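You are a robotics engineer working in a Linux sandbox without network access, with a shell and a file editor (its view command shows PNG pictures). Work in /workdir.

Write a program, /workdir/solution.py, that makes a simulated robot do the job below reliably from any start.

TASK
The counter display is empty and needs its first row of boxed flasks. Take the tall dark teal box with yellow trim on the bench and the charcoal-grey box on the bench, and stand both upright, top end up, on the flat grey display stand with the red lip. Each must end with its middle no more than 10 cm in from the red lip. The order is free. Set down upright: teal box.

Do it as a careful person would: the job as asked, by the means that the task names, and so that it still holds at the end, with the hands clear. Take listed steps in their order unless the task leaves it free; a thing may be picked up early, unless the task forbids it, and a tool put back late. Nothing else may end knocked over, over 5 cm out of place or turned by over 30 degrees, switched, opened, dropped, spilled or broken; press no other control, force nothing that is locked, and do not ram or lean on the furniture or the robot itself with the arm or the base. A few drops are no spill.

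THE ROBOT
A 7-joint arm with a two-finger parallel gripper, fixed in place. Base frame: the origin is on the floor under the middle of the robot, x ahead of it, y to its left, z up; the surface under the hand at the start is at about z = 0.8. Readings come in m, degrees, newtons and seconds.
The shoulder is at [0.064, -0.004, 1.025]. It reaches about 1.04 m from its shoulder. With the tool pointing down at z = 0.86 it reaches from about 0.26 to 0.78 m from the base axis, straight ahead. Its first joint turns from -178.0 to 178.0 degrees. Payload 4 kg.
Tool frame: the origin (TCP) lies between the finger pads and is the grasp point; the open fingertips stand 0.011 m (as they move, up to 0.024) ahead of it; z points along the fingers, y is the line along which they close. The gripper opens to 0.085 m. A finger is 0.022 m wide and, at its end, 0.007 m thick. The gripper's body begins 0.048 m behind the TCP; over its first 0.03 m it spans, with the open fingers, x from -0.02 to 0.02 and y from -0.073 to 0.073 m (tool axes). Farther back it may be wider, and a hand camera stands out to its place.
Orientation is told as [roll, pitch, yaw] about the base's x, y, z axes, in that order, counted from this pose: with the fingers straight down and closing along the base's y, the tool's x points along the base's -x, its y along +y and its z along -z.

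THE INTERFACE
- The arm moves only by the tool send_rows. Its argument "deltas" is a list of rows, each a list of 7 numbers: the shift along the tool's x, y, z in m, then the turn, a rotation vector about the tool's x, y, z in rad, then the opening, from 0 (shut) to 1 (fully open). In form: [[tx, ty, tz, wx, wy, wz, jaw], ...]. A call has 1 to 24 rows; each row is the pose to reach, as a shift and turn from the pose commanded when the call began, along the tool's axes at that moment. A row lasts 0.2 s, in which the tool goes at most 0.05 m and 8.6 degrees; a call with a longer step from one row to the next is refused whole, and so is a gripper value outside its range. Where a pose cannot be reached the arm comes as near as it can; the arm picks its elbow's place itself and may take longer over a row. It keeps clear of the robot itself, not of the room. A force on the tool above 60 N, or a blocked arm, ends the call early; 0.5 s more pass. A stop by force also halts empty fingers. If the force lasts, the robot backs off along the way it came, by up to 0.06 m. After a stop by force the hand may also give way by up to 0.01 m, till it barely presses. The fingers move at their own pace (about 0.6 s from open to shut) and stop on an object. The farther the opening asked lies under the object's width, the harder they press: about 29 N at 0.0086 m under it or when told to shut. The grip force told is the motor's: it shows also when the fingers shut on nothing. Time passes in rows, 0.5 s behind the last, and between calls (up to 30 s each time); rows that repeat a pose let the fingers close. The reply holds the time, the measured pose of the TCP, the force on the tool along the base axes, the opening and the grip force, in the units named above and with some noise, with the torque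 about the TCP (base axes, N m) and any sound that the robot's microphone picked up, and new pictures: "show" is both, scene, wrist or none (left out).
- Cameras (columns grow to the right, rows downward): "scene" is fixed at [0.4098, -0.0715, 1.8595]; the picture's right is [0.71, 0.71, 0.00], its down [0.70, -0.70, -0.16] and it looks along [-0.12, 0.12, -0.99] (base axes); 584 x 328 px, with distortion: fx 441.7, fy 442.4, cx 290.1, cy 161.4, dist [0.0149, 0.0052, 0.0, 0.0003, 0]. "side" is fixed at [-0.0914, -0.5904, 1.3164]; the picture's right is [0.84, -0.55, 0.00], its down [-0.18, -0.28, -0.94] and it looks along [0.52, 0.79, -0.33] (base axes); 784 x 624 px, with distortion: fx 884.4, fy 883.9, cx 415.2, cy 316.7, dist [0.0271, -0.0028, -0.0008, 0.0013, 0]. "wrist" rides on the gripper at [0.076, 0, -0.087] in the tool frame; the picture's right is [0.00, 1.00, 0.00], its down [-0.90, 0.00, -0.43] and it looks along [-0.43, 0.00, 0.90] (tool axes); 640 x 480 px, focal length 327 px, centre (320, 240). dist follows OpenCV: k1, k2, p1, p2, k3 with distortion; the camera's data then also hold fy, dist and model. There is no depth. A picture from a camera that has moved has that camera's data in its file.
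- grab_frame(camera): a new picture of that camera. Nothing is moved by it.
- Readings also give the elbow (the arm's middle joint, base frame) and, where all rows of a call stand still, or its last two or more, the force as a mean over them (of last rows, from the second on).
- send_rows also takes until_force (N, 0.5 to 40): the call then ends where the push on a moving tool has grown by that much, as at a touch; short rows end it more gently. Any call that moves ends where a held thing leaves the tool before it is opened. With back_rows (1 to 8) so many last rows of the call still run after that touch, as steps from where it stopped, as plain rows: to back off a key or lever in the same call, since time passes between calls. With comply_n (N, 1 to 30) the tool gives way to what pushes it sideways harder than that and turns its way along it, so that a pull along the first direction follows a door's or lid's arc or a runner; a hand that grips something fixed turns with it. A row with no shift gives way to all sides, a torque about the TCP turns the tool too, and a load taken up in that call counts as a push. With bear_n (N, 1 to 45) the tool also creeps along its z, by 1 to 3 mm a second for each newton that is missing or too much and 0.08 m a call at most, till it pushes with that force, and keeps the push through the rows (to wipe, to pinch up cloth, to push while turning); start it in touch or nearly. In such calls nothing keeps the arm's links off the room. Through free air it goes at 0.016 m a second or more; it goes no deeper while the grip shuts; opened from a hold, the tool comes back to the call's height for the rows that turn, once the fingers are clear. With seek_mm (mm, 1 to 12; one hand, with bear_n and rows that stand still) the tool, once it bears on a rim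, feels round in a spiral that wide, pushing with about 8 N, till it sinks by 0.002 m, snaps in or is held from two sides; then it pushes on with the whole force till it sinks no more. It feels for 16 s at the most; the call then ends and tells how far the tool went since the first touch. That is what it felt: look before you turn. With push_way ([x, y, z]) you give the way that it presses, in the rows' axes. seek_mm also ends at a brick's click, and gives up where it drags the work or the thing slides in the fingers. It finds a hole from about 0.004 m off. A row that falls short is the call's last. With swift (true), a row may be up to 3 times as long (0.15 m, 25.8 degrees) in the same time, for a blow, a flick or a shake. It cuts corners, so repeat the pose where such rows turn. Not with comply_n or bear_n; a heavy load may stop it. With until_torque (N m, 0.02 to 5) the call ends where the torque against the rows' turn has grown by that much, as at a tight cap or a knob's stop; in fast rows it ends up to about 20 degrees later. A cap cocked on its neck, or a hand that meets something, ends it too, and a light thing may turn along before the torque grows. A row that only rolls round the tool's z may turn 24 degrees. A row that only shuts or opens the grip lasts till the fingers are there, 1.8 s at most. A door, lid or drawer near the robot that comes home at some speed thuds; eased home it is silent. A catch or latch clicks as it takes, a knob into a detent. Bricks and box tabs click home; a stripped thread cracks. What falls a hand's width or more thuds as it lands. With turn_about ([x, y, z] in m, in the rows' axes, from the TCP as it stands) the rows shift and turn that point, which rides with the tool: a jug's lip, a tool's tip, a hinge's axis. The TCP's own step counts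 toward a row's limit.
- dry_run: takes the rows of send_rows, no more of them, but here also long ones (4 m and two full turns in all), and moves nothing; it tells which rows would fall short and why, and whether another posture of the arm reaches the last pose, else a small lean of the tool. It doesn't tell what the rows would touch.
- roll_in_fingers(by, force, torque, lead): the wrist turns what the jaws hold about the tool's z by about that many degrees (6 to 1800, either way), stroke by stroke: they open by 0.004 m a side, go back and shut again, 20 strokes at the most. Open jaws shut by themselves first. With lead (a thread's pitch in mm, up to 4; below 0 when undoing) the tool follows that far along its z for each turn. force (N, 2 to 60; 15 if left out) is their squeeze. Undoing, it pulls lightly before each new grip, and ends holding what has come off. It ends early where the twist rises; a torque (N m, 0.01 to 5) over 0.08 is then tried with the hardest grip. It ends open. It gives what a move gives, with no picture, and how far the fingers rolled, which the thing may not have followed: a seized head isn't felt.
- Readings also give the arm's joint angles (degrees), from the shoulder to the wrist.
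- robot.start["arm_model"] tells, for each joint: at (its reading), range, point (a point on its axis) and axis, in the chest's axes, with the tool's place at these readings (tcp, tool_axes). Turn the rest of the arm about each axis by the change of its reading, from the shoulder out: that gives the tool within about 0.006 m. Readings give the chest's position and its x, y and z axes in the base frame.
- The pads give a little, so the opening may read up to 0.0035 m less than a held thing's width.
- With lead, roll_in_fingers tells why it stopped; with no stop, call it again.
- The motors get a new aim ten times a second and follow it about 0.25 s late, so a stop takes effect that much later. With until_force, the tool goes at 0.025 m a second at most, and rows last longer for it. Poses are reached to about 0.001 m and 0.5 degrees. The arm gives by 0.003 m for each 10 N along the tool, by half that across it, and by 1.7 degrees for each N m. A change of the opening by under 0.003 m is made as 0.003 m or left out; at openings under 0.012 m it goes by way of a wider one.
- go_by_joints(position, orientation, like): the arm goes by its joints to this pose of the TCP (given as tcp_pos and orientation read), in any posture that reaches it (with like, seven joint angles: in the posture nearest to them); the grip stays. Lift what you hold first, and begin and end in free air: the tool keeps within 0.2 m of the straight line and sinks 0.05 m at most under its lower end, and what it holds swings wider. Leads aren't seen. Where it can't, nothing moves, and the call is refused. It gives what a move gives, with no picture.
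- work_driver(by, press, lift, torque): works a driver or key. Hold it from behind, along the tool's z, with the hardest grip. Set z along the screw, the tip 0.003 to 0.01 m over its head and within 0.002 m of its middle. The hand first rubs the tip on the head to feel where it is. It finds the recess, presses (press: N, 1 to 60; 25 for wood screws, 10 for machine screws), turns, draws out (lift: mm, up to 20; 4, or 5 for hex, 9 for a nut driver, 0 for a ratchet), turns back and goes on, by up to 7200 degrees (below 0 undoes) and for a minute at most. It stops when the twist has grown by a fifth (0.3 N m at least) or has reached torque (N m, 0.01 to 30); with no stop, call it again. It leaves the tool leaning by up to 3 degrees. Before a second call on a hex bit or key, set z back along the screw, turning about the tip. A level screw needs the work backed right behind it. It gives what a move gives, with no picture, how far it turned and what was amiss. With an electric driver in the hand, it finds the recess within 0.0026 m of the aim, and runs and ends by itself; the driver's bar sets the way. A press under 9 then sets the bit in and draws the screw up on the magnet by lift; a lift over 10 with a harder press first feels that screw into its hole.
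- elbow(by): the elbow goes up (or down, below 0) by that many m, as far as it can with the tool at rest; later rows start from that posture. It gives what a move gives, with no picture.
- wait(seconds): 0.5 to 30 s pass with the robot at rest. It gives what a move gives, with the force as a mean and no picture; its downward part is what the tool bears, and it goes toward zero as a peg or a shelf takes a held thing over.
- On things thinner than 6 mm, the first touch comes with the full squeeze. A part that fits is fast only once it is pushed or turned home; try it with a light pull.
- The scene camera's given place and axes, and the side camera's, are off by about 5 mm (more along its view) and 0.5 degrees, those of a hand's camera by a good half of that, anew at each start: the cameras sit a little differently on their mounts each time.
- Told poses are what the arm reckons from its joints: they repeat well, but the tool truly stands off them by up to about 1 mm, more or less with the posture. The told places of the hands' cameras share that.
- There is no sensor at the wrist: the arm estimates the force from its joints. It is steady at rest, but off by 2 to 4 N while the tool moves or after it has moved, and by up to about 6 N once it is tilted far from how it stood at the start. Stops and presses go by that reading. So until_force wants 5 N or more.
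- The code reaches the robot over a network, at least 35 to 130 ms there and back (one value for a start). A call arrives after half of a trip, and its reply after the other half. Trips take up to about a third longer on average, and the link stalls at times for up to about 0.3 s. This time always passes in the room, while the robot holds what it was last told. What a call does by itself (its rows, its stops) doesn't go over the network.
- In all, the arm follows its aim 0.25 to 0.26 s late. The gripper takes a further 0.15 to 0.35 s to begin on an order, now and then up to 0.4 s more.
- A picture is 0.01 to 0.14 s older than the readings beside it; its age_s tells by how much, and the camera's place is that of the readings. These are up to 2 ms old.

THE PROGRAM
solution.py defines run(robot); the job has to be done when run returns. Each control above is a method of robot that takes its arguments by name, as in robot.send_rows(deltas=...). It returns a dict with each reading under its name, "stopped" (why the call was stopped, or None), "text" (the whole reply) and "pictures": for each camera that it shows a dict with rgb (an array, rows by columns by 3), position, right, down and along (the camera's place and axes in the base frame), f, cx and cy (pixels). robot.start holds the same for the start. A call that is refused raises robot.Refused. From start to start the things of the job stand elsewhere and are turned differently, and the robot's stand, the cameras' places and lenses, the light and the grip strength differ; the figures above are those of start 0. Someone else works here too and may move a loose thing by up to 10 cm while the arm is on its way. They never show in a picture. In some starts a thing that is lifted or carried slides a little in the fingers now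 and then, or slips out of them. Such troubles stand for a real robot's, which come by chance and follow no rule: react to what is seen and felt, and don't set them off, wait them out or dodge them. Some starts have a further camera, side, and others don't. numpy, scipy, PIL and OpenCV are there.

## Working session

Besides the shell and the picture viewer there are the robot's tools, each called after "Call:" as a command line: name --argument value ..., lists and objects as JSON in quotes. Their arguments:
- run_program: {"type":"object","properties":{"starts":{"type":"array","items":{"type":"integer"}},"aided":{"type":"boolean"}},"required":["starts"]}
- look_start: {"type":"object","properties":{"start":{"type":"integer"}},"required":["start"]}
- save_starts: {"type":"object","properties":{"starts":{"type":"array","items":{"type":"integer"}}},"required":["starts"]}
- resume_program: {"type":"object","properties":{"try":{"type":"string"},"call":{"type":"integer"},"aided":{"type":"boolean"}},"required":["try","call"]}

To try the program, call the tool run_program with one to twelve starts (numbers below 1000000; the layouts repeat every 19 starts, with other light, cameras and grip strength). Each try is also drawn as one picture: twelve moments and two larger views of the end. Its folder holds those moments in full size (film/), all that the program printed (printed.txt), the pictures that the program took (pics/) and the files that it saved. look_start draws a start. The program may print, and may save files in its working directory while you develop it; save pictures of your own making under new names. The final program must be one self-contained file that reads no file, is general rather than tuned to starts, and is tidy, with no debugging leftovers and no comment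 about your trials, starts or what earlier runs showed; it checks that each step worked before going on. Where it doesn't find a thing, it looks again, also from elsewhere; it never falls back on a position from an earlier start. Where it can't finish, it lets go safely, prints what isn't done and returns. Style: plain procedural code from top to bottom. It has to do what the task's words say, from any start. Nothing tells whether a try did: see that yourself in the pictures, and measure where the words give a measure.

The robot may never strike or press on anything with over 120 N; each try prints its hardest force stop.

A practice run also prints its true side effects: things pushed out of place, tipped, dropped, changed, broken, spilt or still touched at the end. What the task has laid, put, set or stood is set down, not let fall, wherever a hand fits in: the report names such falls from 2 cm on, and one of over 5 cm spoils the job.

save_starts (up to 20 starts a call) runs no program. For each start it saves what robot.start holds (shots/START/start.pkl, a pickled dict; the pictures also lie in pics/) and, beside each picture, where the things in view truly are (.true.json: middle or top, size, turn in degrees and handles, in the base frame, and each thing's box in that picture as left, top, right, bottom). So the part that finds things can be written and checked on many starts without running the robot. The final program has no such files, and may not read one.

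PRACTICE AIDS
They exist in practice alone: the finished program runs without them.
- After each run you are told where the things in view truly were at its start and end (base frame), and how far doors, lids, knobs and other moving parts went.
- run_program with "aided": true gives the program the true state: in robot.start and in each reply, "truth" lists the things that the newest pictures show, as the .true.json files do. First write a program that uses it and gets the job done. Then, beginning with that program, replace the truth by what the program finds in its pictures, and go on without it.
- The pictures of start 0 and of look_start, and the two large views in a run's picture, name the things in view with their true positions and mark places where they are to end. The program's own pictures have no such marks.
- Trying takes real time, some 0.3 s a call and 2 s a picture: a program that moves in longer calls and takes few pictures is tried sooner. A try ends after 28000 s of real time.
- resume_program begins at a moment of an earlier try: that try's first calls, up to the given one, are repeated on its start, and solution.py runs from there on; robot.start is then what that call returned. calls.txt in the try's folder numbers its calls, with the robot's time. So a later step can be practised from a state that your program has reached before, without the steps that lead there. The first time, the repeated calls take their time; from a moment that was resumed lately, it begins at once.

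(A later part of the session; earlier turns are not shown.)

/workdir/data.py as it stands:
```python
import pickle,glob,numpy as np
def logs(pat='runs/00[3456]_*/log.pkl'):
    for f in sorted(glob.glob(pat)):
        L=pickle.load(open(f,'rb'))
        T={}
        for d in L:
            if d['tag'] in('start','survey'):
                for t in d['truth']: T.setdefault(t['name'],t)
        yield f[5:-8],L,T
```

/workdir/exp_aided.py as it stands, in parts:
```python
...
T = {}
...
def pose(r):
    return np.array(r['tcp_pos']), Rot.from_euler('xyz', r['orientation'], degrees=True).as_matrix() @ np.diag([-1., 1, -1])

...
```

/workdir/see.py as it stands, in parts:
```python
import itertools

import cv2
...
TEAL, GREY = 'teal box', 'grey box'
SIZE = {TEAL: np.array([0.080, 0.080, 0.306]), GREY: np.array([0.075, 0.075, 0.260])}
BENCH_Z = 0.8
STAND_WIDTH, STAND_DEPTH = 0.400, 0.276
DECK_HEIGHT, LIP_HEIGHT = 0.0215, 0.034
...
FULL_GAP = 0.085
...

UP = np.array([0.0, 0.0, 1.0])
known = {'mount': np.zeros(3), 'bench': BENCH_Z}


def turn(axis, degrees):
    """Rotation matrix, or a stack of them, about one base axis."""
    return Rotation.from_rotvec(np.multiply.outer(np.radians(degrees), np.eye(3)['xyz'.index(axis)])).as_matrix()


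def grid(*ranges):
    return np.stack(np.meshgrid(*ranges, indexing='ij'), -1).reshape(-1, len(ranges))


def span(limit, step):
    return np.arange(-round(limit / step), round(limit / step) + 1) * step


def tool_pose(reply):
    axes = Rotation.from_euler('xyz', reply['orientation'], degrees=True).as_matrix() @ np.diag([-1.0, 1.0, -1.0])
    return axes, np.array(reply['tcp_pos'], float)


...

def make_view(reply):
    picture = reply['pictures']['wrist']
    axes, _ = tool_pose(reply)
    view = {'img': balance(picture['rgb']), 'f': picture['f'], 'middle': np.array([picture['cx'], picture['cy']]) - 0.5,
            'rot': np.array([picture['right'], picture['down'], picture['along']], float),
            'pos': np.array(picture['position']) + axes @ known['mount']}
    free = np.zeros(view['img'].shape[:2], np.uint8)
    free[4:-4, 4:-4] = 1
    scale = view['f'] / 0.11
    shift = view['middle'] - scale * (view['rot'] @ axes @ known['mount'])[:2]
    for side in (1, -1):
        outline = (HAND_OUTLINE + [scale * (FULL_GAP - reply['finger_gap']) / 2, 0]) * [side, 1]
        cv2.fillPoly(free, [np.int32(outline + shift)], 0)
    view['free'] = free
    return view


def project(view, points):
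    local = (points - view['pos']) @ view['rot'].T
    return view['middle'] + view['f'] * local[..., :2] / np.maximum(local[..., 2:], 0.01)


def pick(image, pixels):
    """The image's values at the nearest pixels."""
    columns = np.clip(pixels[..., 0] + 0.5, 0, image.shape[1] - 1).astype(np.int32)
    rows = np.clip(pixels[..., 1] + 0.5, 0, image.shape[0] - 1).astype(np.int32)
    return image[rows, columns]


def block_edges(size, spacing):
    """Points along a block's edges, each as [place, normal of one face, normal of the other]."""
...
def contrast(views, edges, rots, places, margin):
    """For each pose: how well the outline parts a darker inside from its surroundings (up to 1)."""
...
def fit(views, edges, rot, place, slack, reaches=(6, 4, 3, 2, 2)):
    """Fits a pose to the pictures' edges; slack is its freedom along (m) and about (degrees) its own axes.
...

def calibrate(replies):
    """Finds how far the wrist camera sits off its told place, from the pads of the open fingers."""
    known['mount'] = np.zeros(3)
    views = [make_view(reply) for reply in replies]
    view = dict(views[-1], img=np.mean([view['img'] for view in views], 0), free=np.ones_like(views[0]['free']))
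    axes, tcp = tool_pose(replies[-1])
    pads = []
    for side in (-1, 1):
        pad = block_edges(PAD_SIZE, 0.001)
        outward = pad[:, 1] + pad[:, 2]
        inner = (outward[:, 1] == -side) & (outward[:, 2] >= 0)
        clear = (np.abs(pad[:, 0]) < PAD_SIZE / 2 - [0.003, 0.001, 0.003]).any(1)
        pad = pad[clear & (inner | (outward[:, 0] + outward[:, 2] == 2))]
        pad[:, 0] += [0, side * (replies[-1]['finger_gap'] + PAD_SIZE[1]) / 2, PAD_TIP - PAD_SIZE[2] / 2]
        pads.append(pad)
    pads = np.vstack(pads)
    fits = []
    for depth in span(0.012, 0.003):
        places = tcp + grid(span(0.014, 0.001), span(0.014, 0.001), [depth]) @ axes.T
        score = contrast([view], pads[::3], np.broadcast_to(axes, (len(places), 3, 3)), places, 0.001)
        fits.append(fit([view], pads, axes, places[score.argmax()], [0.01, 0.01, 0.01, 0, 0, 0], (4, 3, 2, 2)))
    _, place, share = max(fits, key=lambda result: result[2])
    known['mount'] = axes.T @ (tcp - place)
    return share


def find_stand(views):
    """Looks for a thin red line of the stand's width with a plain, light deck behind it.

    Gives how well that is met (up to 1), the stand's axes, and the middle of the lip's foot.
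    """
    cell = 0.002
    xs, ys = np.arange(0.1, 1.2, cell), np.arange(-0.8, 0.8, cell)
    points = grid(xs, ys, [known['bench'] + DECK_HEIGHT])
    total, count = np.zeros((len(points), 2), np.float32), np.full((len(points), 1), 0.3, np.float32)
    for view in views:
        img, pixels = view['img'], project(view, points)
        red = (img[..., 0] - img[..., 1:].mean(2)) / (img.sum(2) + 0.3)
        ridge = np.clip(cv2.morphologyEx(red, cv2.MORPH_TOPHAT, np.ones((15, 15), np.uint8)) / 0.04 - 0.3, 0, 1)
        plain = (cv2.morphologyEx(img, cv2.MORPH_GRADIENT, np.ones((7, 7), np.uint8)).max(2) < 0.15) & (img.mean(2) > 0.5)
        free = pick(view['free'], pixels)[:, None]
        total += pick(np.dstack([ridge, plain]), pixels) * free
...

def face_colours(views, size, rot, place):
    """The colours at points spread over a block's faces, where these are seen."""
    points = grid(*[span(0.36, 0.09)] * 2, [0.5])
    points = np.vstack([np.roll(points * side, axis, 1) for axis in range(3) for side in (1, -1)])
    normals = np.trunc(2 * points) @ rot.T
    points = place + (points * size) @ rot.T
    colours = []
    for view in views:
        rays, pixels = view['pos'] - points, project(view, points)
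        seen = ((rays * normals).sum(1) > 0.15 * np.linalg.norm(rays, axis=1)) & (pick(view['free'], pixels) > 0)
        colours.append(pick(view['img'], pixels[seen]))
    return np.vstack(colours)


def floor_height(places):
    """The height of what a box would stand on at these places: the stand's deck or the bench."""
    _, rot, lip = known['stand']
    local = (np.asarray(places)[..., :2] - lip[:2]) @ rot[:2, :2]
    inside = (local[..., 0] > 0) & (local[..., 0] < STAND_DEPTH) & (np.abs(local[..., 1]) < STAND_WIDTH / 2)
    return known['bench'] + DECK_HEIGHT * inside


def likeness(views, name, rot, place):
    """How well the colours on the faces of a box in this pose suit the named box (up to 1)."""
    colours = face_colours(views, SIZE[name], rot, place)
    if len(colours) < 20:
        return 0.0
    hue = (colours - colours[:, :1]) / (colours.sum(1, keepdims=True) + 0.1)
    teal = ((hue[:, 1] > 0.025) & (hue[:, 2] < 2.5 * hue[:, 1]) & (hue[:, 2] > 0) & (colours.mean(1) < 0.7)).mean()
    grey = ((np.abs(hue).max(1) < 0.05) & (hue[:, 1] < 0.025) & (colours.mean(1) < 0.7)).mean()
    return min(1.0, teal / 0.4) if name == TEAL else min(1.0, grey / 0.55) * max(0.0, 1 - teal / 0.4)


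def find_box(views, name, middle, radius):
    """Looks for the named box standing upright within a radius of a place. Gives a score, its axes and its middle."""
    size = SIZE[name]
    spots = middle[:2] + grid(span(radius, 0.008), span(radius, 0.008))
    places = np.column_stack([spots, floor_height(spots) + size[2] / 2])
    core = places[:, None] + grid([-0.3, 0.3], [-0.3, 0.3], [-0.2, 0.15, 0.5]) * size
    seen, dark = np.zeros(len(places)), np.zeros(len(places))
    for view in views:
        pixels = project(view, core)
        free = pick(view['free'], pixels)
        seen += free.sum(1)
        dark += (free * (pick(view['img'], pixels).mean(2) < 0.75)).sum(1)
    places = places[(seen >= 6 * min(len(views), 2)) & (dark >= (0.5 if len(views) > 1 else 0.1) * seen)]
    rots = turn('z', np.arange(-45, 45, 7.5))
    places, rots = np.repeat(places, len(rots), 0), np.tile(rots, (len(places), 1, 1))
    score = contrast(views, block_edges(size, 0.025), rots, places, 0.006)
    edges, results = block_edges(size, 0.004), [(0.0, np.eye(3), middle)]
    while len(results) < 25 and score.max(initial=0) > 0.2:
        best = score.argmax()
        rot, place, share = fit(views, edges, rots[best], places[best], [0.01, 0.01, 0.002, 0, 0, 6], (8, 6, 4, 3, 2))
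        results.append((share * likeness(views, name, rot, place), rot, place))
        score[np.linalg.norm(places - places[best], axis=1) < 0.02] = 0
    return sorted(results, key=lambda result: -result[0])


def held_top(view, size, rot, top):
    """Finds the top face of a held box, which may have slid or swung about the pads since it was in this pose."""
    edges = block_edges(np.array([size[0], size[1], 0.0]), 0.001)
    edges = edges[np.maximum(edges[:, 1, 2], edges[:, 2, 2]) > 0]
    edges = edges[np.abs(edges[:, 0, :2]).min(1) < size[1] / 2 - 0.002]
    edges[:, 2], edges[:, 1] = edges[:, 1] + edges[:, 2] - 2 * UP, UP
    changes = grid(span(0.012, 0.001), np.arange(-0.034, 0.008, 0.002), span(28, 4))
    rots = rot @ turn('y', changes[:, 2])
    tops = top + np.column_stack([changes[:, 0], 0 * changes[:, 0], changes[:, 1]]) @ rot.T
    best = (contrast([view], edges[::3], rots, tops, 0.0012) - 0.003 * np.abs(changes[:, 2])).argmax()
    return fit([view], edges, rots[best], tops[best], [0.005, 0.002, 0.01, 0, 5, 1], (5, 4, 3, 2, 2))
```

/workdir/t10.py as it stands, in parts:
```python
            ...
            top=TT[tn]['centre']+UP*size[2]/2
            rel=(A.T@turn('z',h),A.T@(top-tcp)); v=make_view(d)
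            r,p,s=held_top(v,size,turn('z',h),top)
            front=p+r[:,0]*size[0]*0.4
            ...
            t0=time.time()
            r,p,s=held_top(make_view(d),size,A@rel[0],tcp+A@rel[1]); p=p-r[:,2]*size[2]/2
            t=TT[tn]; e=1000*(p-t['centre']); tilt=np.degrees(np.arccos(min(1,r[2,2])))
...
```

View /workdir/v/a.png

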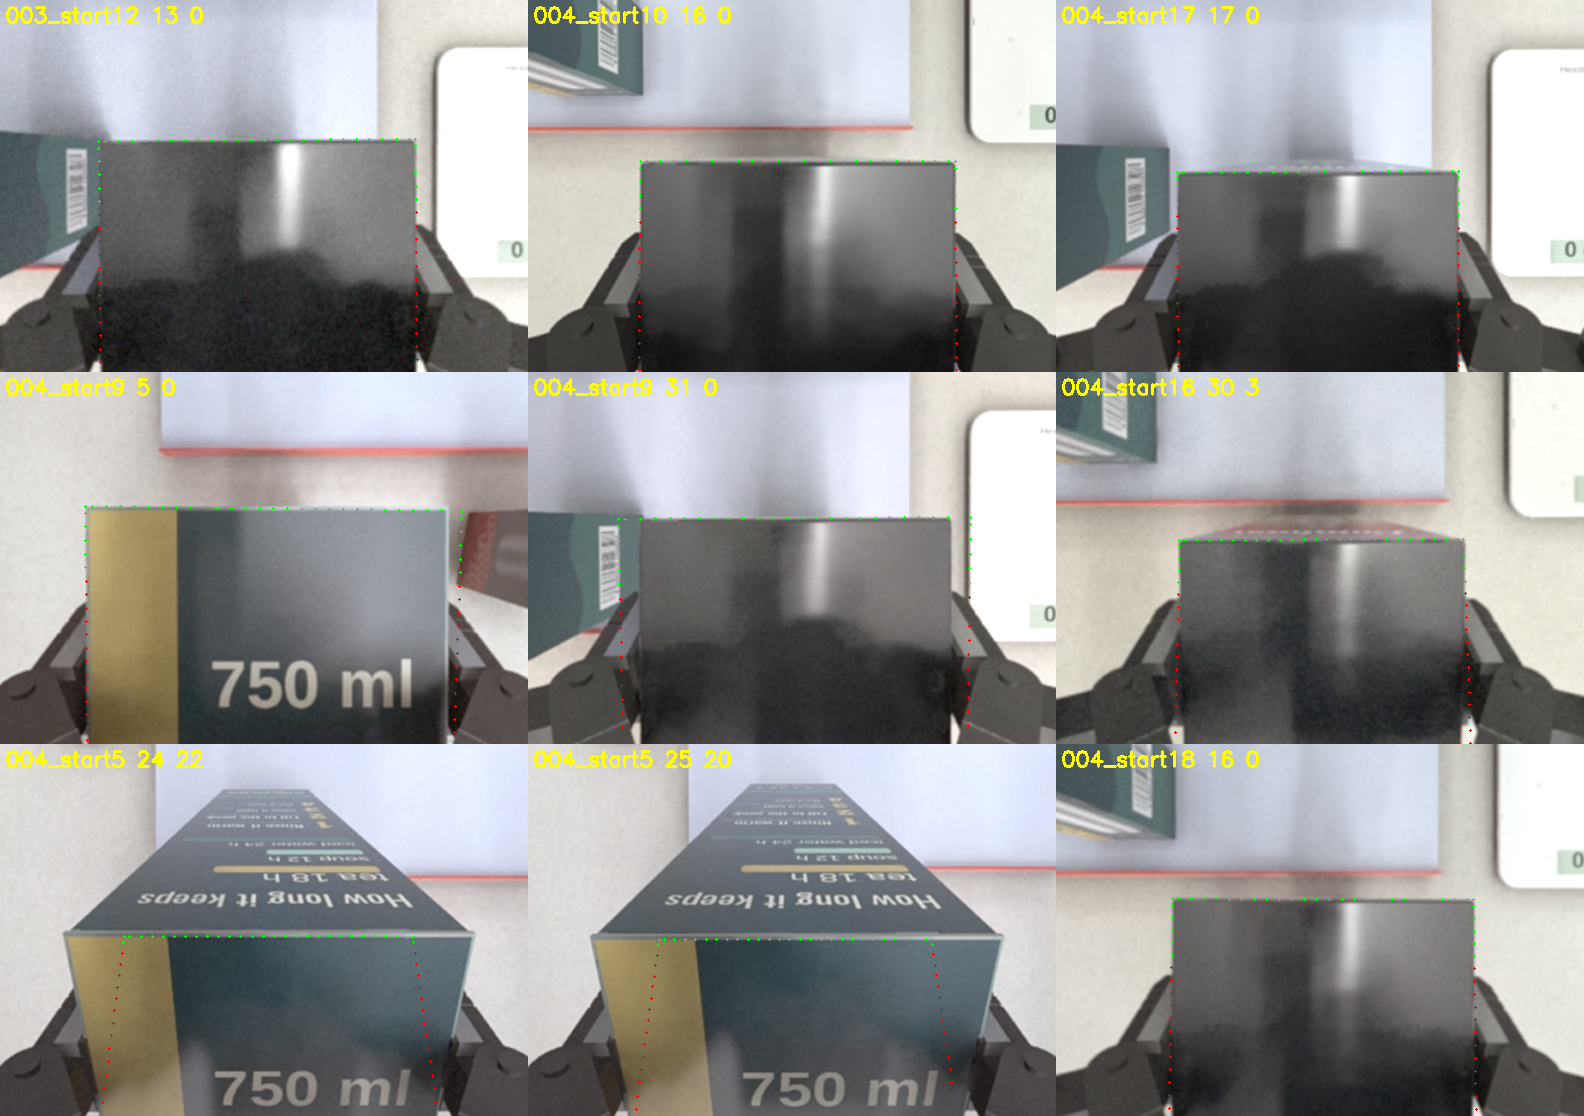

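```bash
cd /workdir && python - <<'E'
s=open('see.py').read()
s=s[:s.index("def held_top")]+'''def held_top(view, size, rot, top, pivot):
    """Finds the top face of a held box, which may have slid down or swung about the pads since it was in this pose."""
    edges = block_edges(size * [1, 1, 0], 0.001)
    edges = edges[(edges[:, 1, 2] + edges[:, 2, 2] > 0) & (np.abs(edges[:, 0, :2]).min(1) < size[1] / 2 - 0.002)]
    edges[:, 2], edges[:, 1] = edges[:, 1] + edges[:, 2] - 2 * UP, UP
    changes = grid(span(0.005, 0.001), [0], np.arange(-0.034, 0.003, 0.001), span(28, 2))
    rots = rot @ turn('y', changes[:, 3])
    offsets = rot.T @ (top - pivot) + changes[:, :3]
    score = contrast([view], edges[::3], rots, pivot + np.einsum('hij,hj->hi', rots, offsets), 0.0008)
    best = (score - np.abs(changes) @ [8, 0, 1, 0.003]).argmax()
    edges[:, 0] += offsets[best]
    rot, pivot, share = fit([view], edges, rots[best], pivot, [0.003, 0.001, 0.005, 0, 8, 1], (4, 3, 3, 2, 2))
    return rot, pivot + rot @ offsets[best], share
'''
open('see.py','w').write(s)
s=open('t10.py').read()
s=s.replace("held_top(v,size,turn('z',h),top)","held_top(v,size,turn('z',h),top,tcp)").replace("tcp+A@rel[1]); p=p-","tcp+A@rel[1],tcp); p=p-")
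s=s.replace("rel=(A.T@turn","size[1]=d['finger_gap']+(0.0 if name==TEAL else -0.001); size[1]=min(size[1],0.0808); rel=(A.T@turn")
open('t10.py','w').write(s)
E
python t10.py
```

```text
003_start10 7 carry teal box [-1.2  0.2  1.1] tilt 22.3 22 0.97 slid 13 w 80.7 0.23
003_start10 13 carry grey box [-1.6 -1.6 -0.5] tilt 9.3 9 0.96 slid 3 w 71.6 0.21
003_start9 13 carry grey box [-0.9 -0.3 -1.5] tilt 25.6 26 0.97 slid 11 w 72.7 0.22
004_start16 5 grip teal box [ 1.5 -0.4 -0.4] tilt 0.8 0 0.53 slid -0 w 76.6 0.23
004_start16 6 lift teal box [ 5.7 -0.3  6.9] tilt 2.4 0 0.85 slid 12 w 76.6 0.23
004_start16 7 lost teal box [-0.9 -0.7  7.6] tilt 0.1 0 0.66 slid 12 w 76.6 0.22
004_start16 8 lost teal box [ 4.8 -0.3  6.7] tilt 2.0 0 0.71 slid 12 w 76.6 0.22
004_start5 24 carry teal box [-6.8  0.7 -1. ] tilt 19.8 22 0.89 slid -6 w 80.9 0.23
004_start5 25 rise teal box [-6.4  0.5 -0.5] tilt 18.8 20 0.86 slid -4 w 80.9 0.24
004_start5 26 cross teal box [-11.3   0.2  -0.9] tilt 14.1 18 0.92 slid 0 w 80.9 0.25
004_start5 34 cross grey box [-1.9 -1.2  3.4] tilt 0.6 0 0.95 slid -0 w 71.1 0.23
004_start9 16 cross teal box [-0.6  0.2 -3.2] tilt 0.5 0 0.82 slid 3 w 84.2 0.29
209 [-0.73  0.11 -0.16  0.31  0.92  0.  ] [1.37 0.66 0.78 0.62 0.05 0.  ]
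209 [-0.96  0.31  0.03  0.24  0.79  1.  ] [2.2  0.61 1.33 0.77 0.07 0.  ]
```

```bash
cd /workdir && cat > t13.py <<'E'
import time,sys
from see import *
from data import logs
from multiprocessing import Pool
np.set_printoptions(precision=2,suppress=True)
cv2.setNumThreads(1)
def feats(V,name,r,p):
    c=contrast(V,block_edges(SIZE[name],0.004),r[None],p[None],0.004)[0]
    ring=p-UP*SIZE[name][2]/2+turn('z',np.arange(0,360,15))@[0.07,0,0]
    g=np.max([pick(v['free'],project(v,ring))*(pick(v['img'],project(v,ring)).mean(1)>0.75) for v in V],0).mean()
    return c,g
def one(a):
    n,L,T=a
    R=[d for d in L if d['tag']=='survey']
    calibrate(R); V=[make_view(d) for d in R]; known['stand']=find_stand(V)
    t=T['sipper box']
    res=find_box(V,GREY,np.array([0.55,0.05,0]),0.5)[:-1]
    F=np.array([[s,*feats(V,GREY,r,p),*p[:2],np.linalg.norm(p-t['centre'])<0.03] for s,r,p in res])
    F[:,5]=F[:,5]; tr=F[F[:,5]>0]; fa=F[F[:,5]==0]
    k=lambda F:F[:,0]*np.minimum(1,F[:,1]/0.7)*np.minimum(1,F[:,2]/0.6)
    return n[4:]+' '+(str(tr[k(tr).argmax(),:3])+' %.2f'%k(tr).max() if len(tr) else 'none')+' false '+str(fa[k(fa).argmax(),:5])+' %.2f'%k(fa).max()
with Pool(2) as P: print('\n'.join(P.map(one,list(logs('runs/00[456]_*/log.pkl')))))
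E
OMP_NUM_THREADS=1 python t13.py; cat > t14.py <<'E'
from see import *
from data import logs
np.set_printoptions(precision=0,suppress=True)
for n,L,T in logs('runs/004_*/log.pkl'):
    calibrate([d for d in L if d['tag']=='survey']); out=[]
    tr=np.array(T['front of the counter display stand']['top'])-[0.051,0,0]
    for d in [d for d in L if d['tag']=='carry'][:3]:
        v,rot,lip=find_stand([make_view(d)]); out+=['%.2f'%v,1000*(lip-tr)[:2]]
    print(n,*out)
E
python t14.py
```

```text
start1 [0.91 0.6  0.67] 0.78 false [0.46 0.43 0.79 0.26 0.17] 0.28
start10 [0.72 0.6  0.38] 0.39 false [ 0.33  0.41  0.5   0.25 -0.07] 0.16
start13 [0.76 0.48 0.46] 0.39 false [0.3  0.32 0.42 0.28 0.17] 0.09
start14 [0.58 0.51 0.96] 0.42 false [0.47 0.41 0.54 0.26 0.17] 0.25
start15 [0.32 0.43 0.62] 0.20 false [0.31 0.34 0.71 0.31 0.15] 0.15
start16 [0.72 0.6  0.75] 0.62 false [0.47 0.47 0.71 0.26 0.17] 0.31
start17 [0.67 0.59 0.67] 0.57 false [ 0.34  0.35  0.54  0.33 -0.05] 0.15
start18 [0.75 0.56 0.83] 0.60 false [0.4  0.42 0.62 0.26 0.17] 0.24
start5 [0.85 0.67 0.62] 0.81 false [ 0.46  0.44  0.54  0.35 -0.22] 0.26
start6 [0.84 0.64 0.92] 0.76 false [0.3  0.29 0.71 0.39 0.05] 0.13
start9 [0.77 0.64 0.75] 0.71 false [0.36 0.37 0.54 0.3  0.16] 0.17
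start100 [0.81 0.75 0.79] 0.81 false [0.39 0.38 0.5  0.26 0.13] 0.17
start101 [0.88 0.69 1.  ] 0.87 false [0.27 0.32 0.62 0.21 0.18] 0.12
start102 [0.78 0.61 0.88] 0.68 false [0.29 0.32 0.58 0.22 0.15] 0.13
start103 [0.79 0.7  0.62] 0.78 false [ 0.36  0.33  0.79  0.38 -0.18] 0.17
start104 [0.87 0.73 0.83] 0.87 false [0.33 0.28 0.92 0.31 0.11] 0.13
start105 [0.7  0.59 0.62] 0.59 false [0.3  0.34 0.54 0.26 0.12] 0.13
start106 [0.69 0.69 1.  ] 0.68 false [ 0.37  0.4   0.75  0.38 -0.15] 0.21
start95 [0.75 0.57 0.83] 0.61 false [ 0.31  0.36  0.58  0.3  -0.06] 0.16
start96 [0.79 0.66 0.92] 0.74 false [ 0.36  0.37  0.88  0.32 -0.15] 0.19
start97 [0.9  0.73 0.83] 0.90 false [0.21 0.33 0.5  0.19 0.17] 0.08
start98 [0.83 0.68 0.79] 0.81 false [0.34 0.37 0.67 0.26 0.13] 0.18
start99 [0.7  0.5  0.42] 0.35 false [0.32 0.36 0.46 0.21 0.02] 0.12
start107 [0.63 0.59 0.58] 0.52 false [0.35 0.34 0.58 0.21 0.15] 0.16
start108 [0.58 0.47 0.88] 0.39 false [0.21 0.28 0.5  0.26 0.19] 0.07
start109 [0.71 0.68 1.  ] 0.69 false [0.27 0.32 0.75 0.27 0.19] 0.12
start110 [0.85 0.76 0.71] 0.85 false [ 0.31  0.36  0.71  0.51 -0.25] 0.16
start111 [0.87 0.7  0.79] 0.86 false [0.29 0.4  0.67 0.26 0.2 ] 0.17
start112 [0.89 0.7  0.92] 0.89 false [ 0.28  0.31  0.75  0.32 -0.16] 0.12
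start113 [0.75 0.58 0.92] 0.61 false [0.29 0.33 0.62 0.26 0.13] 0.14
004_start1 0.90 [2. 4.] 0.70 [ 2. -4.]
004_start10 0.83 [2. 2.] 0.70 [ 2. -4.]
004_start13 0.88 [ 2. -0.] 0.73 [2. 4.]
004_start14 0.91 [ 0. -4.] 0.73 [ 0. -4.]
004_start15 0.90 [0. 2.] 0.73 [0. 4.]
004_start16 0.89 [ 2. -0.] 0.71 [0. 4.] 0.72 [0. 4.]
004_start17 0.89 [2. 2.] 0.69 [0. 6.]
004_start18 0.86 [ 0. -8.] 0.69 [2. 2.]
004_start5 0.90 [2. 2.] 0.63 [  6. -56.] 0.56 [   2. -102.]
004_start6 0.90 [ 2. -6.] 0.33 [  2. -50.] 0.90 [ 2. -2.]
004_start9 0.90 [ 2. -2.] 0.70 [0. 4.]
```

```bash
cd /workdir && grep -h "stopped in" runs/004_start16/out.txt | cut -c100-420 | head -4; python - <<'E'
s=open('see.py').read()
head=s[:s.index("def face_colours")]
head=head.replace('''import itertools
''','''"""Stands the teal and the grey flask box upright on the display stand, just behind its red lip.

Everything is found with the wrist camera. Each box is gripped at its top, carried low over the bench in short,
checked legs, lifted over the lip and lowered until the deck bears it. A fresh look decides what is left to do.
"""
import itertools
''')
head=head.replace('''UP = np.array([0.0, 0.0, 1.0])
known = {'mount': np.zeros(3), 'bench': BENCH_Z}
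''','''HAND_TILT = 25
# How much wider each box's top is than the opening reads while it is gripped.
OVERHANG = {TEAL: 0.0018, GREY: -0.0013}
GRIP_DEPTH, GRIP_AHEAD, SQUEEZE, LEAST_FORCE = 0.021, 0.004, 0.009, 4.0

# Places to look from, and places and heights for a box's foot, counted from the lip's foot.
LOOK_Z, CLEAR_Z = 1.33, 1.22
LOOK_SPOTS = [(0.36, -0.12), (0.55, 0.08), (0.36, 0.24)]
FURTHER_SPOTS = [(0.30, 0.06), (0.50, -0.28), (0.62, -0.08), (0.58, 0.32)]
READY_X, GOAL_X, LIMIT_X, SLOT_Y = -0.068, 0.068, 0.094, 0.09
LOW_CARRY, HIGH_CARRY, LEG = 0.012, 0.045, 0.045
ATTEMPTS = 16

UP = np.array([0.0, 0.0, 1.0])
known = {}
''')
head=head.replace("known['bench']","BENCH_Z")
a=head.index("def calibrate"); b=head.index("def find_stand")
cal=head[a:b]
cal=cal.replace("    known['mount'] = np.zeros(3)\n    views = [make_view(reply) for reply in replies]","    views = [make_view(reply, np.zeros(3)) for reply in replies]")
cal=cal.replace('from the pads of the open fingers."""','from the pads of the open fingers.\n\n    Gives how well the pads were seen, and that offset in the tool\'s axes.\n    """')
cal=cal.replace("    known['mount'] = axes.T @ (tcp - place)\n    return share","    return share, axes.T @ (tcp - place)")
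head=head[:a]+cal+head[b:]
head=head.replace("def make_view(reply):\n",'def make_view(reply, mount):\n    """The wrist picture with its camera, and a mask of what the hand leaves free."""\n').replace("axes @ known['mount']","axes @ mount")
rest='''def to_stand(places):
    """Base places as the stand has them: in from the lip, along it, and up from the bench."""
    rot, lip = known['stand']
    return (places - lip) @ rot


def from_stand(places):
    rot, lip = known['stand']
    return lip + places @ rot.T


def floor_height(places):
    """The height of what a box would stand on at these places: the stand's deck or the bench."""
    local = to_stand(places)
    inside = (local[..., 0] > 0) & (local[..., 0] < STAND_DEPTH) & (np.abs(local[..., 1]) < STAND_WIDTH / 2)
    return BENCH_Z + DECK_HEIGHT * inside


'''+s[s.index("def face_colours"):s.index("def floor_height")]+s[s.index("def likeness"):s.index("def find_box")]+'''def footing(views, foot):
    """The share of the ground round a place that some view shows as light bench or deck."""
    ring = foot + turn('z', np.arange(0, 360, 15)) @ [0.07, 0, 0]
    pixels = [project(view, ring) for view in views]
    return np.max([pick(view['free'], at) * (pick(view['img'], at).mean(1) > 0.75)
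                   for view, at in zip(views, pixels)], 0).mean()


def find_box(views, name):
    """Looks for the named box standing upright anywhere in reach. Gives a score (up to 1), its axes and its middle."""
    size = SIZE[name]
    places = grid(np.arange(0.2, 0.95, 0.008), span(0.6, 0.008), [0.0])
    places[:, 2] = floor_height(places) + size[2] / 2
    core = places[:, None] + grid([-0.3, 0.3], [-0.3, 0.3], [-0.2, 0.15, 0.5]) * size
    seen, dark = np.zeros(len(places)), np.zeros(len(places))
    for view in views:
        pixels = project(view, core)
        free = pick(view['free'], pixels)
        seen += free.sum(1)
        dark += (free * (pick(view['img'], pixels).mean(2) < 0.75)).sum(1)
    places = places[(seen >= 12) & (dark >= 0.5 * seen)]
    rots = turn('z', np.arange(-45, 45, 7.5))
    places, rots = np.repeat(places, len(rots), 0), np.tile(rots, (len(places), 1, 1))
    rough = contrast(views, block_edges(size, 0.025), rots, places, 0.006)
    edges, results = block_edges(size, 0.004), [(0.0, np.eye(3), np.zeros(3))]
    while len(results) < 25 and rough.max(initial=0) > 0.2:
        best = rough.argmax()
        rough[np.linalg.norm(places - places[best], axis=1) < 0.02] = 0
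        rot, place, share = fit(views, edges, rots[best], places[best], [0.01, 0.01, 0.002, 0, 0, 6], (8, 6, 4, 3, 2))
        score = share * likeness(views, name, rot, place) * min(1, footing(views, place - UP * size[2] / 2) / 0.6)
        results.append((score * min(1, contrast(views, edges, rot[None], place[None], 0.004)[0] / 0.7), rot, place))
    return max(results, key=lambda result: result[0])


def refine_box(view, name, rot, place):
    """Finds an upright box exactly, in a close view from above, near where it was seen before."""
    edges = block_edges(SIZE[name], 0.003)
    changes = grid(span(0.018, 0.002), span(0.018, 0.002), [0], span(9, 3))
    rots, places = rot @ turn('z', changes[:, 3]), place + changes[:, :3]
    best = (contrast([view], edges[::2], rots, places, 0.002) - 2 * np.linalg.norm(changes[:, :2], axis=1)).argmax()
    return fit([view], edges, rots[best], places[best], [0.005, 0.005, 0.003, 0, 0, 3], (6, 4, 3, 2, 2))


'''+s[s.index("def held_top"):]+'''

def heading_of(rot):
    return np.degrees(np.arctan2(rot[1, 0], rot[0, 0]))


def lean_of(rot):
    return np.degrees(np.arccos(min(1.0, rot[2, 2])))


def squared(rot):
    """Upright axes along a box's sides, with x as nearly toward the stand as may be."""
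    ahead = heading_of(known['stand'][0])
    return turn('z', ahead + (heading_of(rot) - ahead + 45) % 90 - 45)


def hand_axes(rot):
    """The tool's axes for a box with these axes: leaning so that the camera looks straight down on it."""
    return rot @ turn('y', -HAND_TILT) @ np.diag([1.0, -1.0, -1.0])


def note(reply, aim):
    """Keeps the newest readings and the commanded pose, from which the next rows count."""
    astray = reply['stopped'] or np.linalg.norm(aim[1] - reply['tcp_pos']) > 0.008
    known['reply'], known['aim'] = reply, tool_pose(reply) if astray else aim
    return reply


def move(robot, axes, tcp, step=0.04, about=np.zeros(3), look=False, **options):
    """Moves the tool to a pose, so that a point riding with it goes straight."""
    while True:
        old_axes, old_tcp = known['aim']
        shift, twist = old_axes.T @ (tcp - old_tcp), Rotation.from_matrix(old_axes.T @ axes)
        way = shift + twist.apply(about) - about
        count = 1 + int(max(np.linalg.norm([shift, way], axis=1).max() / step, np.degrees(twist.magnitude()) / 7))
        shares = np.arange(1, min(count, 23) + 1) / count
        twists = Rotation.from_rotvec(np.outer(shares, twist.as_rotvec()))
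        shifts = np.outer(shares, way) + about - twists.apply(about)
        rows = np.column_stack([shifts, twists.as_rotvec(), np.full(len(shares), known['opening'] / FULL_GAP)]).tolist()
        if look and count <= 23:
            reply = robot.send_rows(deltas=rows + rows[-1:], show='wrist', **options)
        else:
            reply = robot.send_rows(deltas=rows, show='none', **options)
        note(reply, (old_axes @ twists.as_matrix()[-1], old_tcp + old_axes @ shifts[-1]))
        if count <= 23 or reply['stopped']:
            return reply


def set_fingers(robot, opening, look=False):
    known['opening'] = opening
    return move(robot, *known['aim'], look=look)


def newest_view(robot):
    """The view from where the hand is now."""
    if 'wrist' not in (known['reply'].get('pictures') or {}):
        set_fingers(robot, known['opening'], look=True)
    return make_view(known['reply'], known['mount'][1])


def rise(robot):
    """Opens the fingers and takes the hand straight up, clear of everything."""
    if known['opening'] < FULL_GAP:
        set_fingers(robot, FULL_GAP)
    axes, tcp = known['aim']
    if tcp[2] < CLEAR_Z:
        move(robot, axes, np.r_[tcp[:2], CLEAR_Z], 0.02)


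def take_posture(robot):
    """Brings the arm, high over the bench, into a posture from which rows reach all of the work."""
    axes, tcp = hand_axes(np.eye(3)), np.r_[LOOK_SPOTS[0], LOOK_Z]
    move(robot, known['aim'][0], np.r_[known['aim'][1][:2], max(known['aim'][1][2], CLEAR_Z + 0.03)])
    angles = Rotation.from_matrix(axes @ np.diag([-1.0, 1.0, -1.0])).as_euler('xyz', degrees=True)
    try:
        note(robot.go_by_joints(position=tcp.tolist(), orientation=angles.tolist(), like=[-15, 0, 0, 60, 0, 95, 15]),
             (axes, tcp))
    except robot.Refused:
        move(robot, axes, tcp)


def survey(robot):
    """Finds the stand and both boxes from high up, from further places if need be. Gives what was not found."""
    replies = []
    for spots in (LOOK_SPOTS, FURTHER_SPOTS):
        gaps = np.linalg.norm(np.subtract(spots, known['aim'][1][:2]), axis=1)
        for spot in spots if gaps[0] < gaps[-1] else spots[::-1]:
            move(robot, hand_axes(np.eye(3)), np.r_[spot, LOOK_Z], look=True)
            newest_view(robot)
            replies.append(known['reply'])
        known['mount'] = max(known['mount'], calibrate(replies), key=lambda result: result[0])
        views = [make_view(reply, known['mount'][1]) for reply in replies]
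        score, *stand = find_stand(views)
        if score < 0.4:
            missing = ['display stand']
            continue
        known['stand'], known['boxes'] = stand, {}
        for name in SIZE:
            score, rot, place = find_box(views, name)
            if score > (0.33 if spots is LOOK_SPOTS else 0.25):
                known['boxes'][name] = squared(rot), np.r_[place[:2], floor_height(place) + SIZE[name][2] / 2]
        missing = [name for name in SIZE if name not in known['boxes']]
        if not missing:
            break
    return missing


def is_placed(name):
    x, y, _ = to_stand(known['boxes'][name][1])
    return SIZE[name][0] / 2 - 0.005 < x < LIMIT_X and abs(y) < (STAND_WIDTH - SIZE[name][1]) / 2


def clearance(name, spots):
    """How far these spots, as the stand has them, lie from the sides of the box that is not the named one."""
    room = np.full(spots.shape[:-1], 1.0)
    for other, (rot, place) in known['boxes'].items():
        if other != name:
            offsets = (spots - to_stand(place)[:2]) @ (known['stand'][0].T @ rot)[:2, :2]
            room = np.linalg.norm(np.maximum(np.abs(offsets) - SIZE[other][:2] / 2, 0), axis=-1)
    return room


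def plan_way(name):
    """Chooses a slot behind the lip and a short way to it that keeps off the other box. Gives its cost and corners."""
    start = to_stand(known['boxes'][name][1])[:2]
    on_deck = floor_height(known['boxes'][name][1]) > BENCH_Z
    detours = grid(np.linspace(-0.2, READY_X, 5), span(0.36, 0.04))
    ways = np.array([[start, via, start if on_deck else (READY_X, slot), (GOAL_X, slot)]
                     for via in ([start] if on_deck else [start, *detours]) for slot in span(0.14, 0.01)])
    legs = np.diff(ways, axis=1)
    spots = ways[:, :-1, None] + legs[:, :, None] * np.linspace(0, 1, 20)[:, None]
    crowding = (np.maximum(0.11 - clearance(name, spots), 0) / 0.015) ** 2
    crowding += 100 * (not on_deck) * (np.arange(3)[:, None] < 2) * (spots[..., 0] > max(READY_X, start[0]) + 0.001)
    cost = (np.linalg.norm(legs, axis=2) * (1 + crowding.mean(2))).sum(1) + 0.02 * (np.abs(legs[:, 0]).sum(1) > 0)
    cost += 2 * np.abs(np.abs(ways[:, -1, 1]) - SLOT_Y) + 30 * np.maximum(0.13 - clearance(name, ways[:, -1]), 0)
    if name == GREY:
        cost += 0.3 + 100 * max(0.1 - clearance(name, start), 0)
    return cost.min(), ways[cost.argmin()]


def grip_pose(name):
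    rot, place = known['boxes'][name]
    return hand_axes(rot), place + rot @ [GRIP_AHEAD, 0, SIZE[name][2] / 2 - GRIP_DEPTH]


def line_up(robot, name):
    """Brings the open hand just over the box, correcting by close looks. False if the box is not there any more."""
    for height in (0.14, 0.05, 0.05, 0.05):
        axes, tcp = grip_pose(name)
        if move(robot, axes, tcp + UP * height, look=True)['stopped']:
            return False
        rot, place = known['boxes'][name]
        new_rot, new_place, share = refine_box(newest_view(robot), name, rot, place)
        if share < 0.45 or abs(new_place[2] - place[2]) > 0.012:
            return False
        known['boxes'][name] = rot @ turn('z', (heading_of(rot.T @ new_rot))), np.r_[new_place[:2], place[2]]
        if height < 0.1 and np.linalg.norm((new_place - place)[:2]) < 0.004:
            return True
    return False


def grip(robot, name):
    """Grips the box at its top. Gives how it sits in the hand, or None if the grip is no good."""
    axes, tcp = grip_pose(name)
    move(robot, axes, tcp + UP * 0.045)
    for _ in range(2):
        if known['aim'][1][2] > tcp[2] + 0.004:
            move(robot, axes, tcp, 0.01, until_force=8)
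        if known['aim'][1][2] > tcp[2] + 0.025:
            break
    if known['reply']['tcp_pos'][2] > tcp[2] + 0.005:
        return None
    size = SIZE[name].copy()
    reply = set_fingers(robot, size[1] - SQUEEZE, look=True)
    if reply['grip_force'] < LEAST_FORCE or reply['finger_gap'] > size[1] + 0.004:
        return None
    size[1] = min(reply['finger_gap'] + OVERHANG[name], size[1] + 0.001)
    (axes, tcp), view = tool_pose(reply), newest_view(robot)
    rot, place = known['boxes'][name]
    top = place + UP * size[2] / 2
    seen_rot, seen_top, share = held_top(view, size, rot, top, tcp)
    if share < 0.45 or lean_of(seen_rot) > 8:
        return None
    front = seen_top + 0.4 * size[0] * seen_rot[:, 0]
    size[1] *= np.clip((view['pos'] - top)[2] / (view['pos'] - front)[2], 0.975, 1.025)
    seat = hand_axes(np.eye(3)).T, axes.T @ (np.r_[seen_top[:2], top[2]] - tcp)
    return {'name': name, 'size': size, 'first': seat, 'now': seat, 'slid': 0.0, 'swung': 0.0}


def held_pose(hold):
    """The held box's axes and the middle of its foot."""
    axes, tcp = tool_pose(known['reply'])
    rot = axes @ hold['now'][0]
    return rot, tcp + axes @ hold['now'][1] - rot[:, 2] * hold['size'][2]


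def check_hold(robot, hold):
    """Feels the grip and sees how the box hangs in it now. False if it is no longer held."""
    for _ in range(2):
        if known['reply']['grip_force'] < LEAST_FORCE:
            set_fingers(robot, known['opening'], look=True)
    if known['reply']['grip_force'] < LEAST_FORCE:
        return False
    view = newest_view(robot)
    (axes, tcp), (first_rot, first_top) = tool_pose(known['reply']), hold['first']
    rot, top, share = held_top(view, hold['size'], axes @ first_rot, tcp + axes @ first_top, tcp)
    rot, top = axes.T @ rot, axes.T @ (top - tcp)
    slid = first_top @ first_rot[:, 2] - top @ rot[:, 2]
    swung = np.degrees(Rotation.from_matrix(first_rot.T @ rot).as_rotvec()[1])
    if share > 0.45 and (abs(slid - hold['slid']) > 0.002 or abs(swung - hold['swung']) > 2.5):
        swung *= abs(swung) > 2.5
        hold.update(now=(first_rot @ turn('y', swung), top), slid=slid, swung=swung)
    return True


def move_box(robot, hold, rot, foot, step, **options):
    """Moves the held box's foot straight to a place and checks the hold there."""
    seat_rot, seat_top = hold['now']
    axes, about = rot @ seat_rot.T, seat_top - seat_rot[:, 2] * hold['size'][2]
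    move(robot, axes, foot - axes @ about, step, about, look=True, **options)
    return check_hold(robot, hold)


def stand_has_moved(robot):
    score, _, lip = find_stand([newest_view(robot)])
    return score > 0.6 and (np.abs(to_stand(lip)[:2]) > [0.015, 0.04]).any()


def carry(robot, hold, way):
    """Carries the box to over its slot: low, so that a slip does no harm, and high only across the lip.

    Ends early where the box slides, swings or is lost, or where the stand is no longer in its place.
    """
    rot, foot = held_pose(hold)
    on_deck = floor_height(foot) > BENCH_Z
    corners = way if on_deck else way[:-1]
    marks = np.r_[0, np.cumsum(np.linalg.norm(np.diff(corners, axis=0), axis=1) + 1e-6)]
    first, last = heading_of(rot), heading_of(known['stand'][0])
    count = 1 + int(marks[-1] / LEG)
    height = floor_height(foot) - BENCH_Z + LOW_CARRY
    legs = [(first + (last - first) * share ** 2, [*(np.interp(share * marks[-1], marks, c) for c in corners.T), height], 0.015)
            for share in np.linspace(0, 1, count + 1)]
    if not on_deck:
        legs += [(last, [*way[-2], HIGH_CARRY], 0.02), (last, [*way[-1], HIGH_CARRY], 0.036)]
    for number, (heading, spot, step) in enumerate(legs):
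        if not move_box(robot, hold, turn('z', heading), from_stand(np.array(spot)), step):
            return
        if known['reply']['stopped'] or hold['slid'] > 0.006 or abs(hold['swung']) > 5:
            return
        if number == count and stand_has_moved(robot):
            return


def set_down(robot, hold):
    """Brings the held box upright and clear of the lip, and lowers it until it stands. False if it does not."""
    half = hold['size'][0] / 2
    for _ in range(8):
        if known['reply']['grip_force'] < LEAST_FORCE:
            return False
        rot, foot = held_pose(hold)
        upright, (x, y, z) = turn('z', heading_of(rot)), to_stand(foot)
        at_lip = abs(x) < half + 0.01 and abs(y) < STAND_WIDTH / 2 + half
        floor = floor_height(foot) - BENCH_Z
        if at_lip or lean_of(rot) > 4:
            under = LIP_HEIGHT if at_lip and abs(x) < half - 0.012 else floor
            spot = [np.copysign(half + 0.022, x) if at_lip else x, y, max(z, under + 0.006)]
            move_box(robot, hold, upright, from_stand(np.array(spot)), 0.015)
        elif z > floor + 0.0025:
            move_box(robot, hold, rot, from_stand(np.array([x, y, floor - 0.003])), 0.004, until_force=6)
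            if known['reply']['stopped'] and to_stand(held_pose(hold)[1])[2] > z - 0.001 and z < floor + 0.008:
                return True
        else:
            return True
    return False


def shelve(robot, name):
    """One attempt to take a box and stand it on the stand. It ends with the hand open and clear."""
    hold = grip(robot, name) if line_up(robot, name) else None
    if hold:
        carry(robot, hold, plan_way(name)[1])
        if not set_down(robot, hold):
            print(f'The {name} did not stay in the grip.')
    rise(robot)


def run(robot):
    known.clear()
    known.update(opening=FULL_GAP, mount=(0.0, np.zeros(3)), boxes={})
    note(robot.start, tool_pose(robot.start))
    take_posture(robot)
    missing = survey(robot)
    for _ in range(ATTEMPTS):
        left = [name for name in known['boxes'] if not is_placed(name)]
        if not left:
            break
        shelve(robot, min(left, key=lambda name: plan_way(name)[0]))
        missing = survey(robot)
    for name in missing:
        print(f'Not done: the {name} was not found.')
    for name, (_, place) in known['boxes'].items():
        if is_placed(name):
            print(f'The {name} stands upright on the stand, {100 * to_stand(place)[0]:.1f} cm in from the lip.')
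        else:
            print(f'Not done: the {name} is not in its place on the stand.')
'''
open('main.py','w').write(head+rest)
E
cat > dev_tail.py <<'E'


# ---- development harness ----
import pickle
_run = run
_LOG, _OUT = [], []
np.set_printoptions(precision=4, suppress=True)
def _wrap(name, show):
    inner = globals()[name]
    def outer(*a, **k):
        r = inner(*a, **k)
        _OUT.append('  %s: %s' % (name, show(r, *a)))
        return r
    globals()[name] = outer
_note = note
def note(reply, aim):
    import inspect
    tag = '/'.join([f.function for f in inspect.stack()[1:7] if f.function not in ('move', 'outer', '_run', 'run', 'shelve', 'set_fingers', 'move_box')][:1])
    T = {t['name']: t for t in reply.get('truth') or []}
    if reply.get('pictures'):
        _LOG.append(dict(reply, tag=tag))
    extra = [l[:70] for l in reply['text'].split('\n') if l.startswith(('stopped', 'heard'))]
    _OUT.append(' '.join(map(str, [len(_LOG) - 1 if reply.get('pictures') else '-', tag, reply['time_s'], reply['tcp_pos'], 'F', reply['wrist_force'], reply['finger_gap'], reply['grip_force'], extra or '',
        [(T[n]['centre'], T[n]['tilt']) for n in ('flask box', 'sipper box') if n in T] if reply.get('pictures') and T else ''])).replace(', ', ','))
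    return _note(reply, aim)
_wrap('calibrate', lambda r, *a: '%.2f %s' % r)
_wrap('find_stand', lambda r, *a: '%.2f %.1f %s' % (r[0], heading_of(r[1]), r[2]))
_wrap('find_box', lambda r, *a: '%s %.2f %.1f lean %.0f %s' % (a[1], r[0], heading_of(r[1]), lean_of(r[1]), r[2]))
_wrap('refine_box', lambda r, *a: '%.2f %.1f %s' % (r[2], heading_of(r[0]), r[1]))
_wrap('held_top', lambda r, *a: '%.2f lean %.1f' % (r[2], lean_of(r[0])))
_wrap('check_hold', lambda r, robot, h: '%s slid %.1f swung %.1f foot %s' % (r, 1000 * h['slid'], h['swung'], to_stand(held_pose(h)[1])))
_wrap('shelve', lambda r, *a: a[1])
def run(robot):
    try:
        _run(robot)
    finally:
        pickle.dump(_LOG, open('log.pkl', 'wb'))
        open('out.txt', 'w').write('\n'.join(_OUT) + '\n')
E
cat main.py dev_tail.py > solution.py; python -c "import solution"; awk 'length>120' main.py | wc -l
```

```text
1 27.7 [ 14   4 -14  99  15  56 -34] ["stopped in row 3: the force on the tool changed by as much as was asked; the commanded pose now lies on the row's line, as far along as the tool got"] 
789 27.6 [ 11  24 -10  70  13  63 -22] ["stopped in row 8: the force on the tool changed by as much as was asked; the commanded pose now lies on the row's line, as far along as the tool got"] 
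3 0.0 [-32   6 -28  99   1  50   4] ['stopped in row 2: the held thing left the tool; the commanded pose is now the measured one'] [([0.658, 0.142, 0.975], -90.0, 0), ([0.523, -0.041, 0.93], -90.0, 0)]
725 26.1 [-21  24 -25  79  12  54  -5] ["stopped in row 6: the force on the tool changed by as much as was asked; the commanded pose now lies on the row's line, as far along as the tool got"] 
2
```

Call:
run_program --starts '[0,5]' --aided true

```text
start 0: the program ran to its end; ended at 81 s after 39 calls; force stops 0; side effects: none; picture: runs/007_start0/film.png
truly, at the start (base frame, m): flask box middle [0.43, 0.2, 0.953], turned -90.0 degrees; front of the counter display stand top [0.583, 0.1, 0.821], turned 0.0 degrees; sipper box middle [0.291, -0.09, 0.93], turned -135.0 degrees; middle front flask box lid middle [0.426, 0.2, 1.106], turned to -0.0 degrees (shut 0.0, open 170.0); flask cap middle [0.715, 0.375, 1.069], turned -90.0 degrees; steel flask middle [0.715, 0.375, 0.939], turned -90.0 degrees
truly, at the end (base frame, m): flask box middle [0.602, 0.187, 0.975], turned -90.0 degrees; front of the counter display stand top [0.583, 0.1, 0.821], turned 0.0 degrees; sipper box middle [0.599, 0.012, 0.952], turned -90.0 degrees; middle front flask box lid middle [0.598, 0.187, 1.128], turned to -0.0 degrees (shut 0.0, open 170.0)
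truly, parts that move: middle front flask box lid turns from 0 (shut) to 170 (open) degrees: -0 at the start, -0 to -0 on the way, -0 at the end; print key slides from 0 (shut) to 2 (open) mm: -0 at the start, -0 to -0 on the way, -0 at the end; kitchen scale tare button slides from 0 (shut) to 2 (open) mm: -0 at the start, -0 to -0 on the way, -0 at the end
The teal box stands upright on the stand, 7.1 cm in from the lip.
The grey box stands upright on the stand, 6.8 cm in from the lip.

start 5: the program ran to its end; ended at 83 s after 40 calls; force stops 0; side effects: none; picture: runs/007_start5/film.png
truly, at the start (base frame, m): flask box middle [0.48, 0.2, 0.953], turned -90.0 degrees; front of the counter display stand top [0.633, 0.1, 0.821], turned 0.0 degrees; sipper box middle [0.37, -0.176, 0.93], turned 170.0 degrees; middle front flask box lid middle [0.476, 0.2, 1.106], turned to -0.0 degrees (shut 0.0, open 170.0); flask cap middle [0.765, 0.375, 1.069], turned -90.0 degrees; steel flask middle [0.765, 0.375, 0.939], turned -90.0 degrees; counter display stand middle [0.72, 0.1, 0.836], turned -90.0 degrees
truly, at the end (base frame, m): flask box middle [0.653, 0.19, 0.975], turned -90.0 degrees; front of the counter display stand top [0.633, 0.1, 0.821], turned 0.0 degrees; sipper box middle [0.653, 0.012, 0.952], turned 180.0 degrees; middle front flask box lid middle [0.649, 0.19, 1.128], turned to -0.0 degrees (shut 0.0, open 170.0)
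truly, parts that move: middle front flask box lid turns from 0 (shut) to 170 (open) degrees: -0 at the start, -0 to -0 on the way, -0 at the end; kitchen scale tare button slides from 0 (shut) to 2 (open) mm: -0 at the start, -0 to -0 on the way, -0 at the end
The teal box stands upright on the stand, 6.9 cm in from the lip.
The grey box stands upright on the stand, 7.1 cm in from the lip.
```

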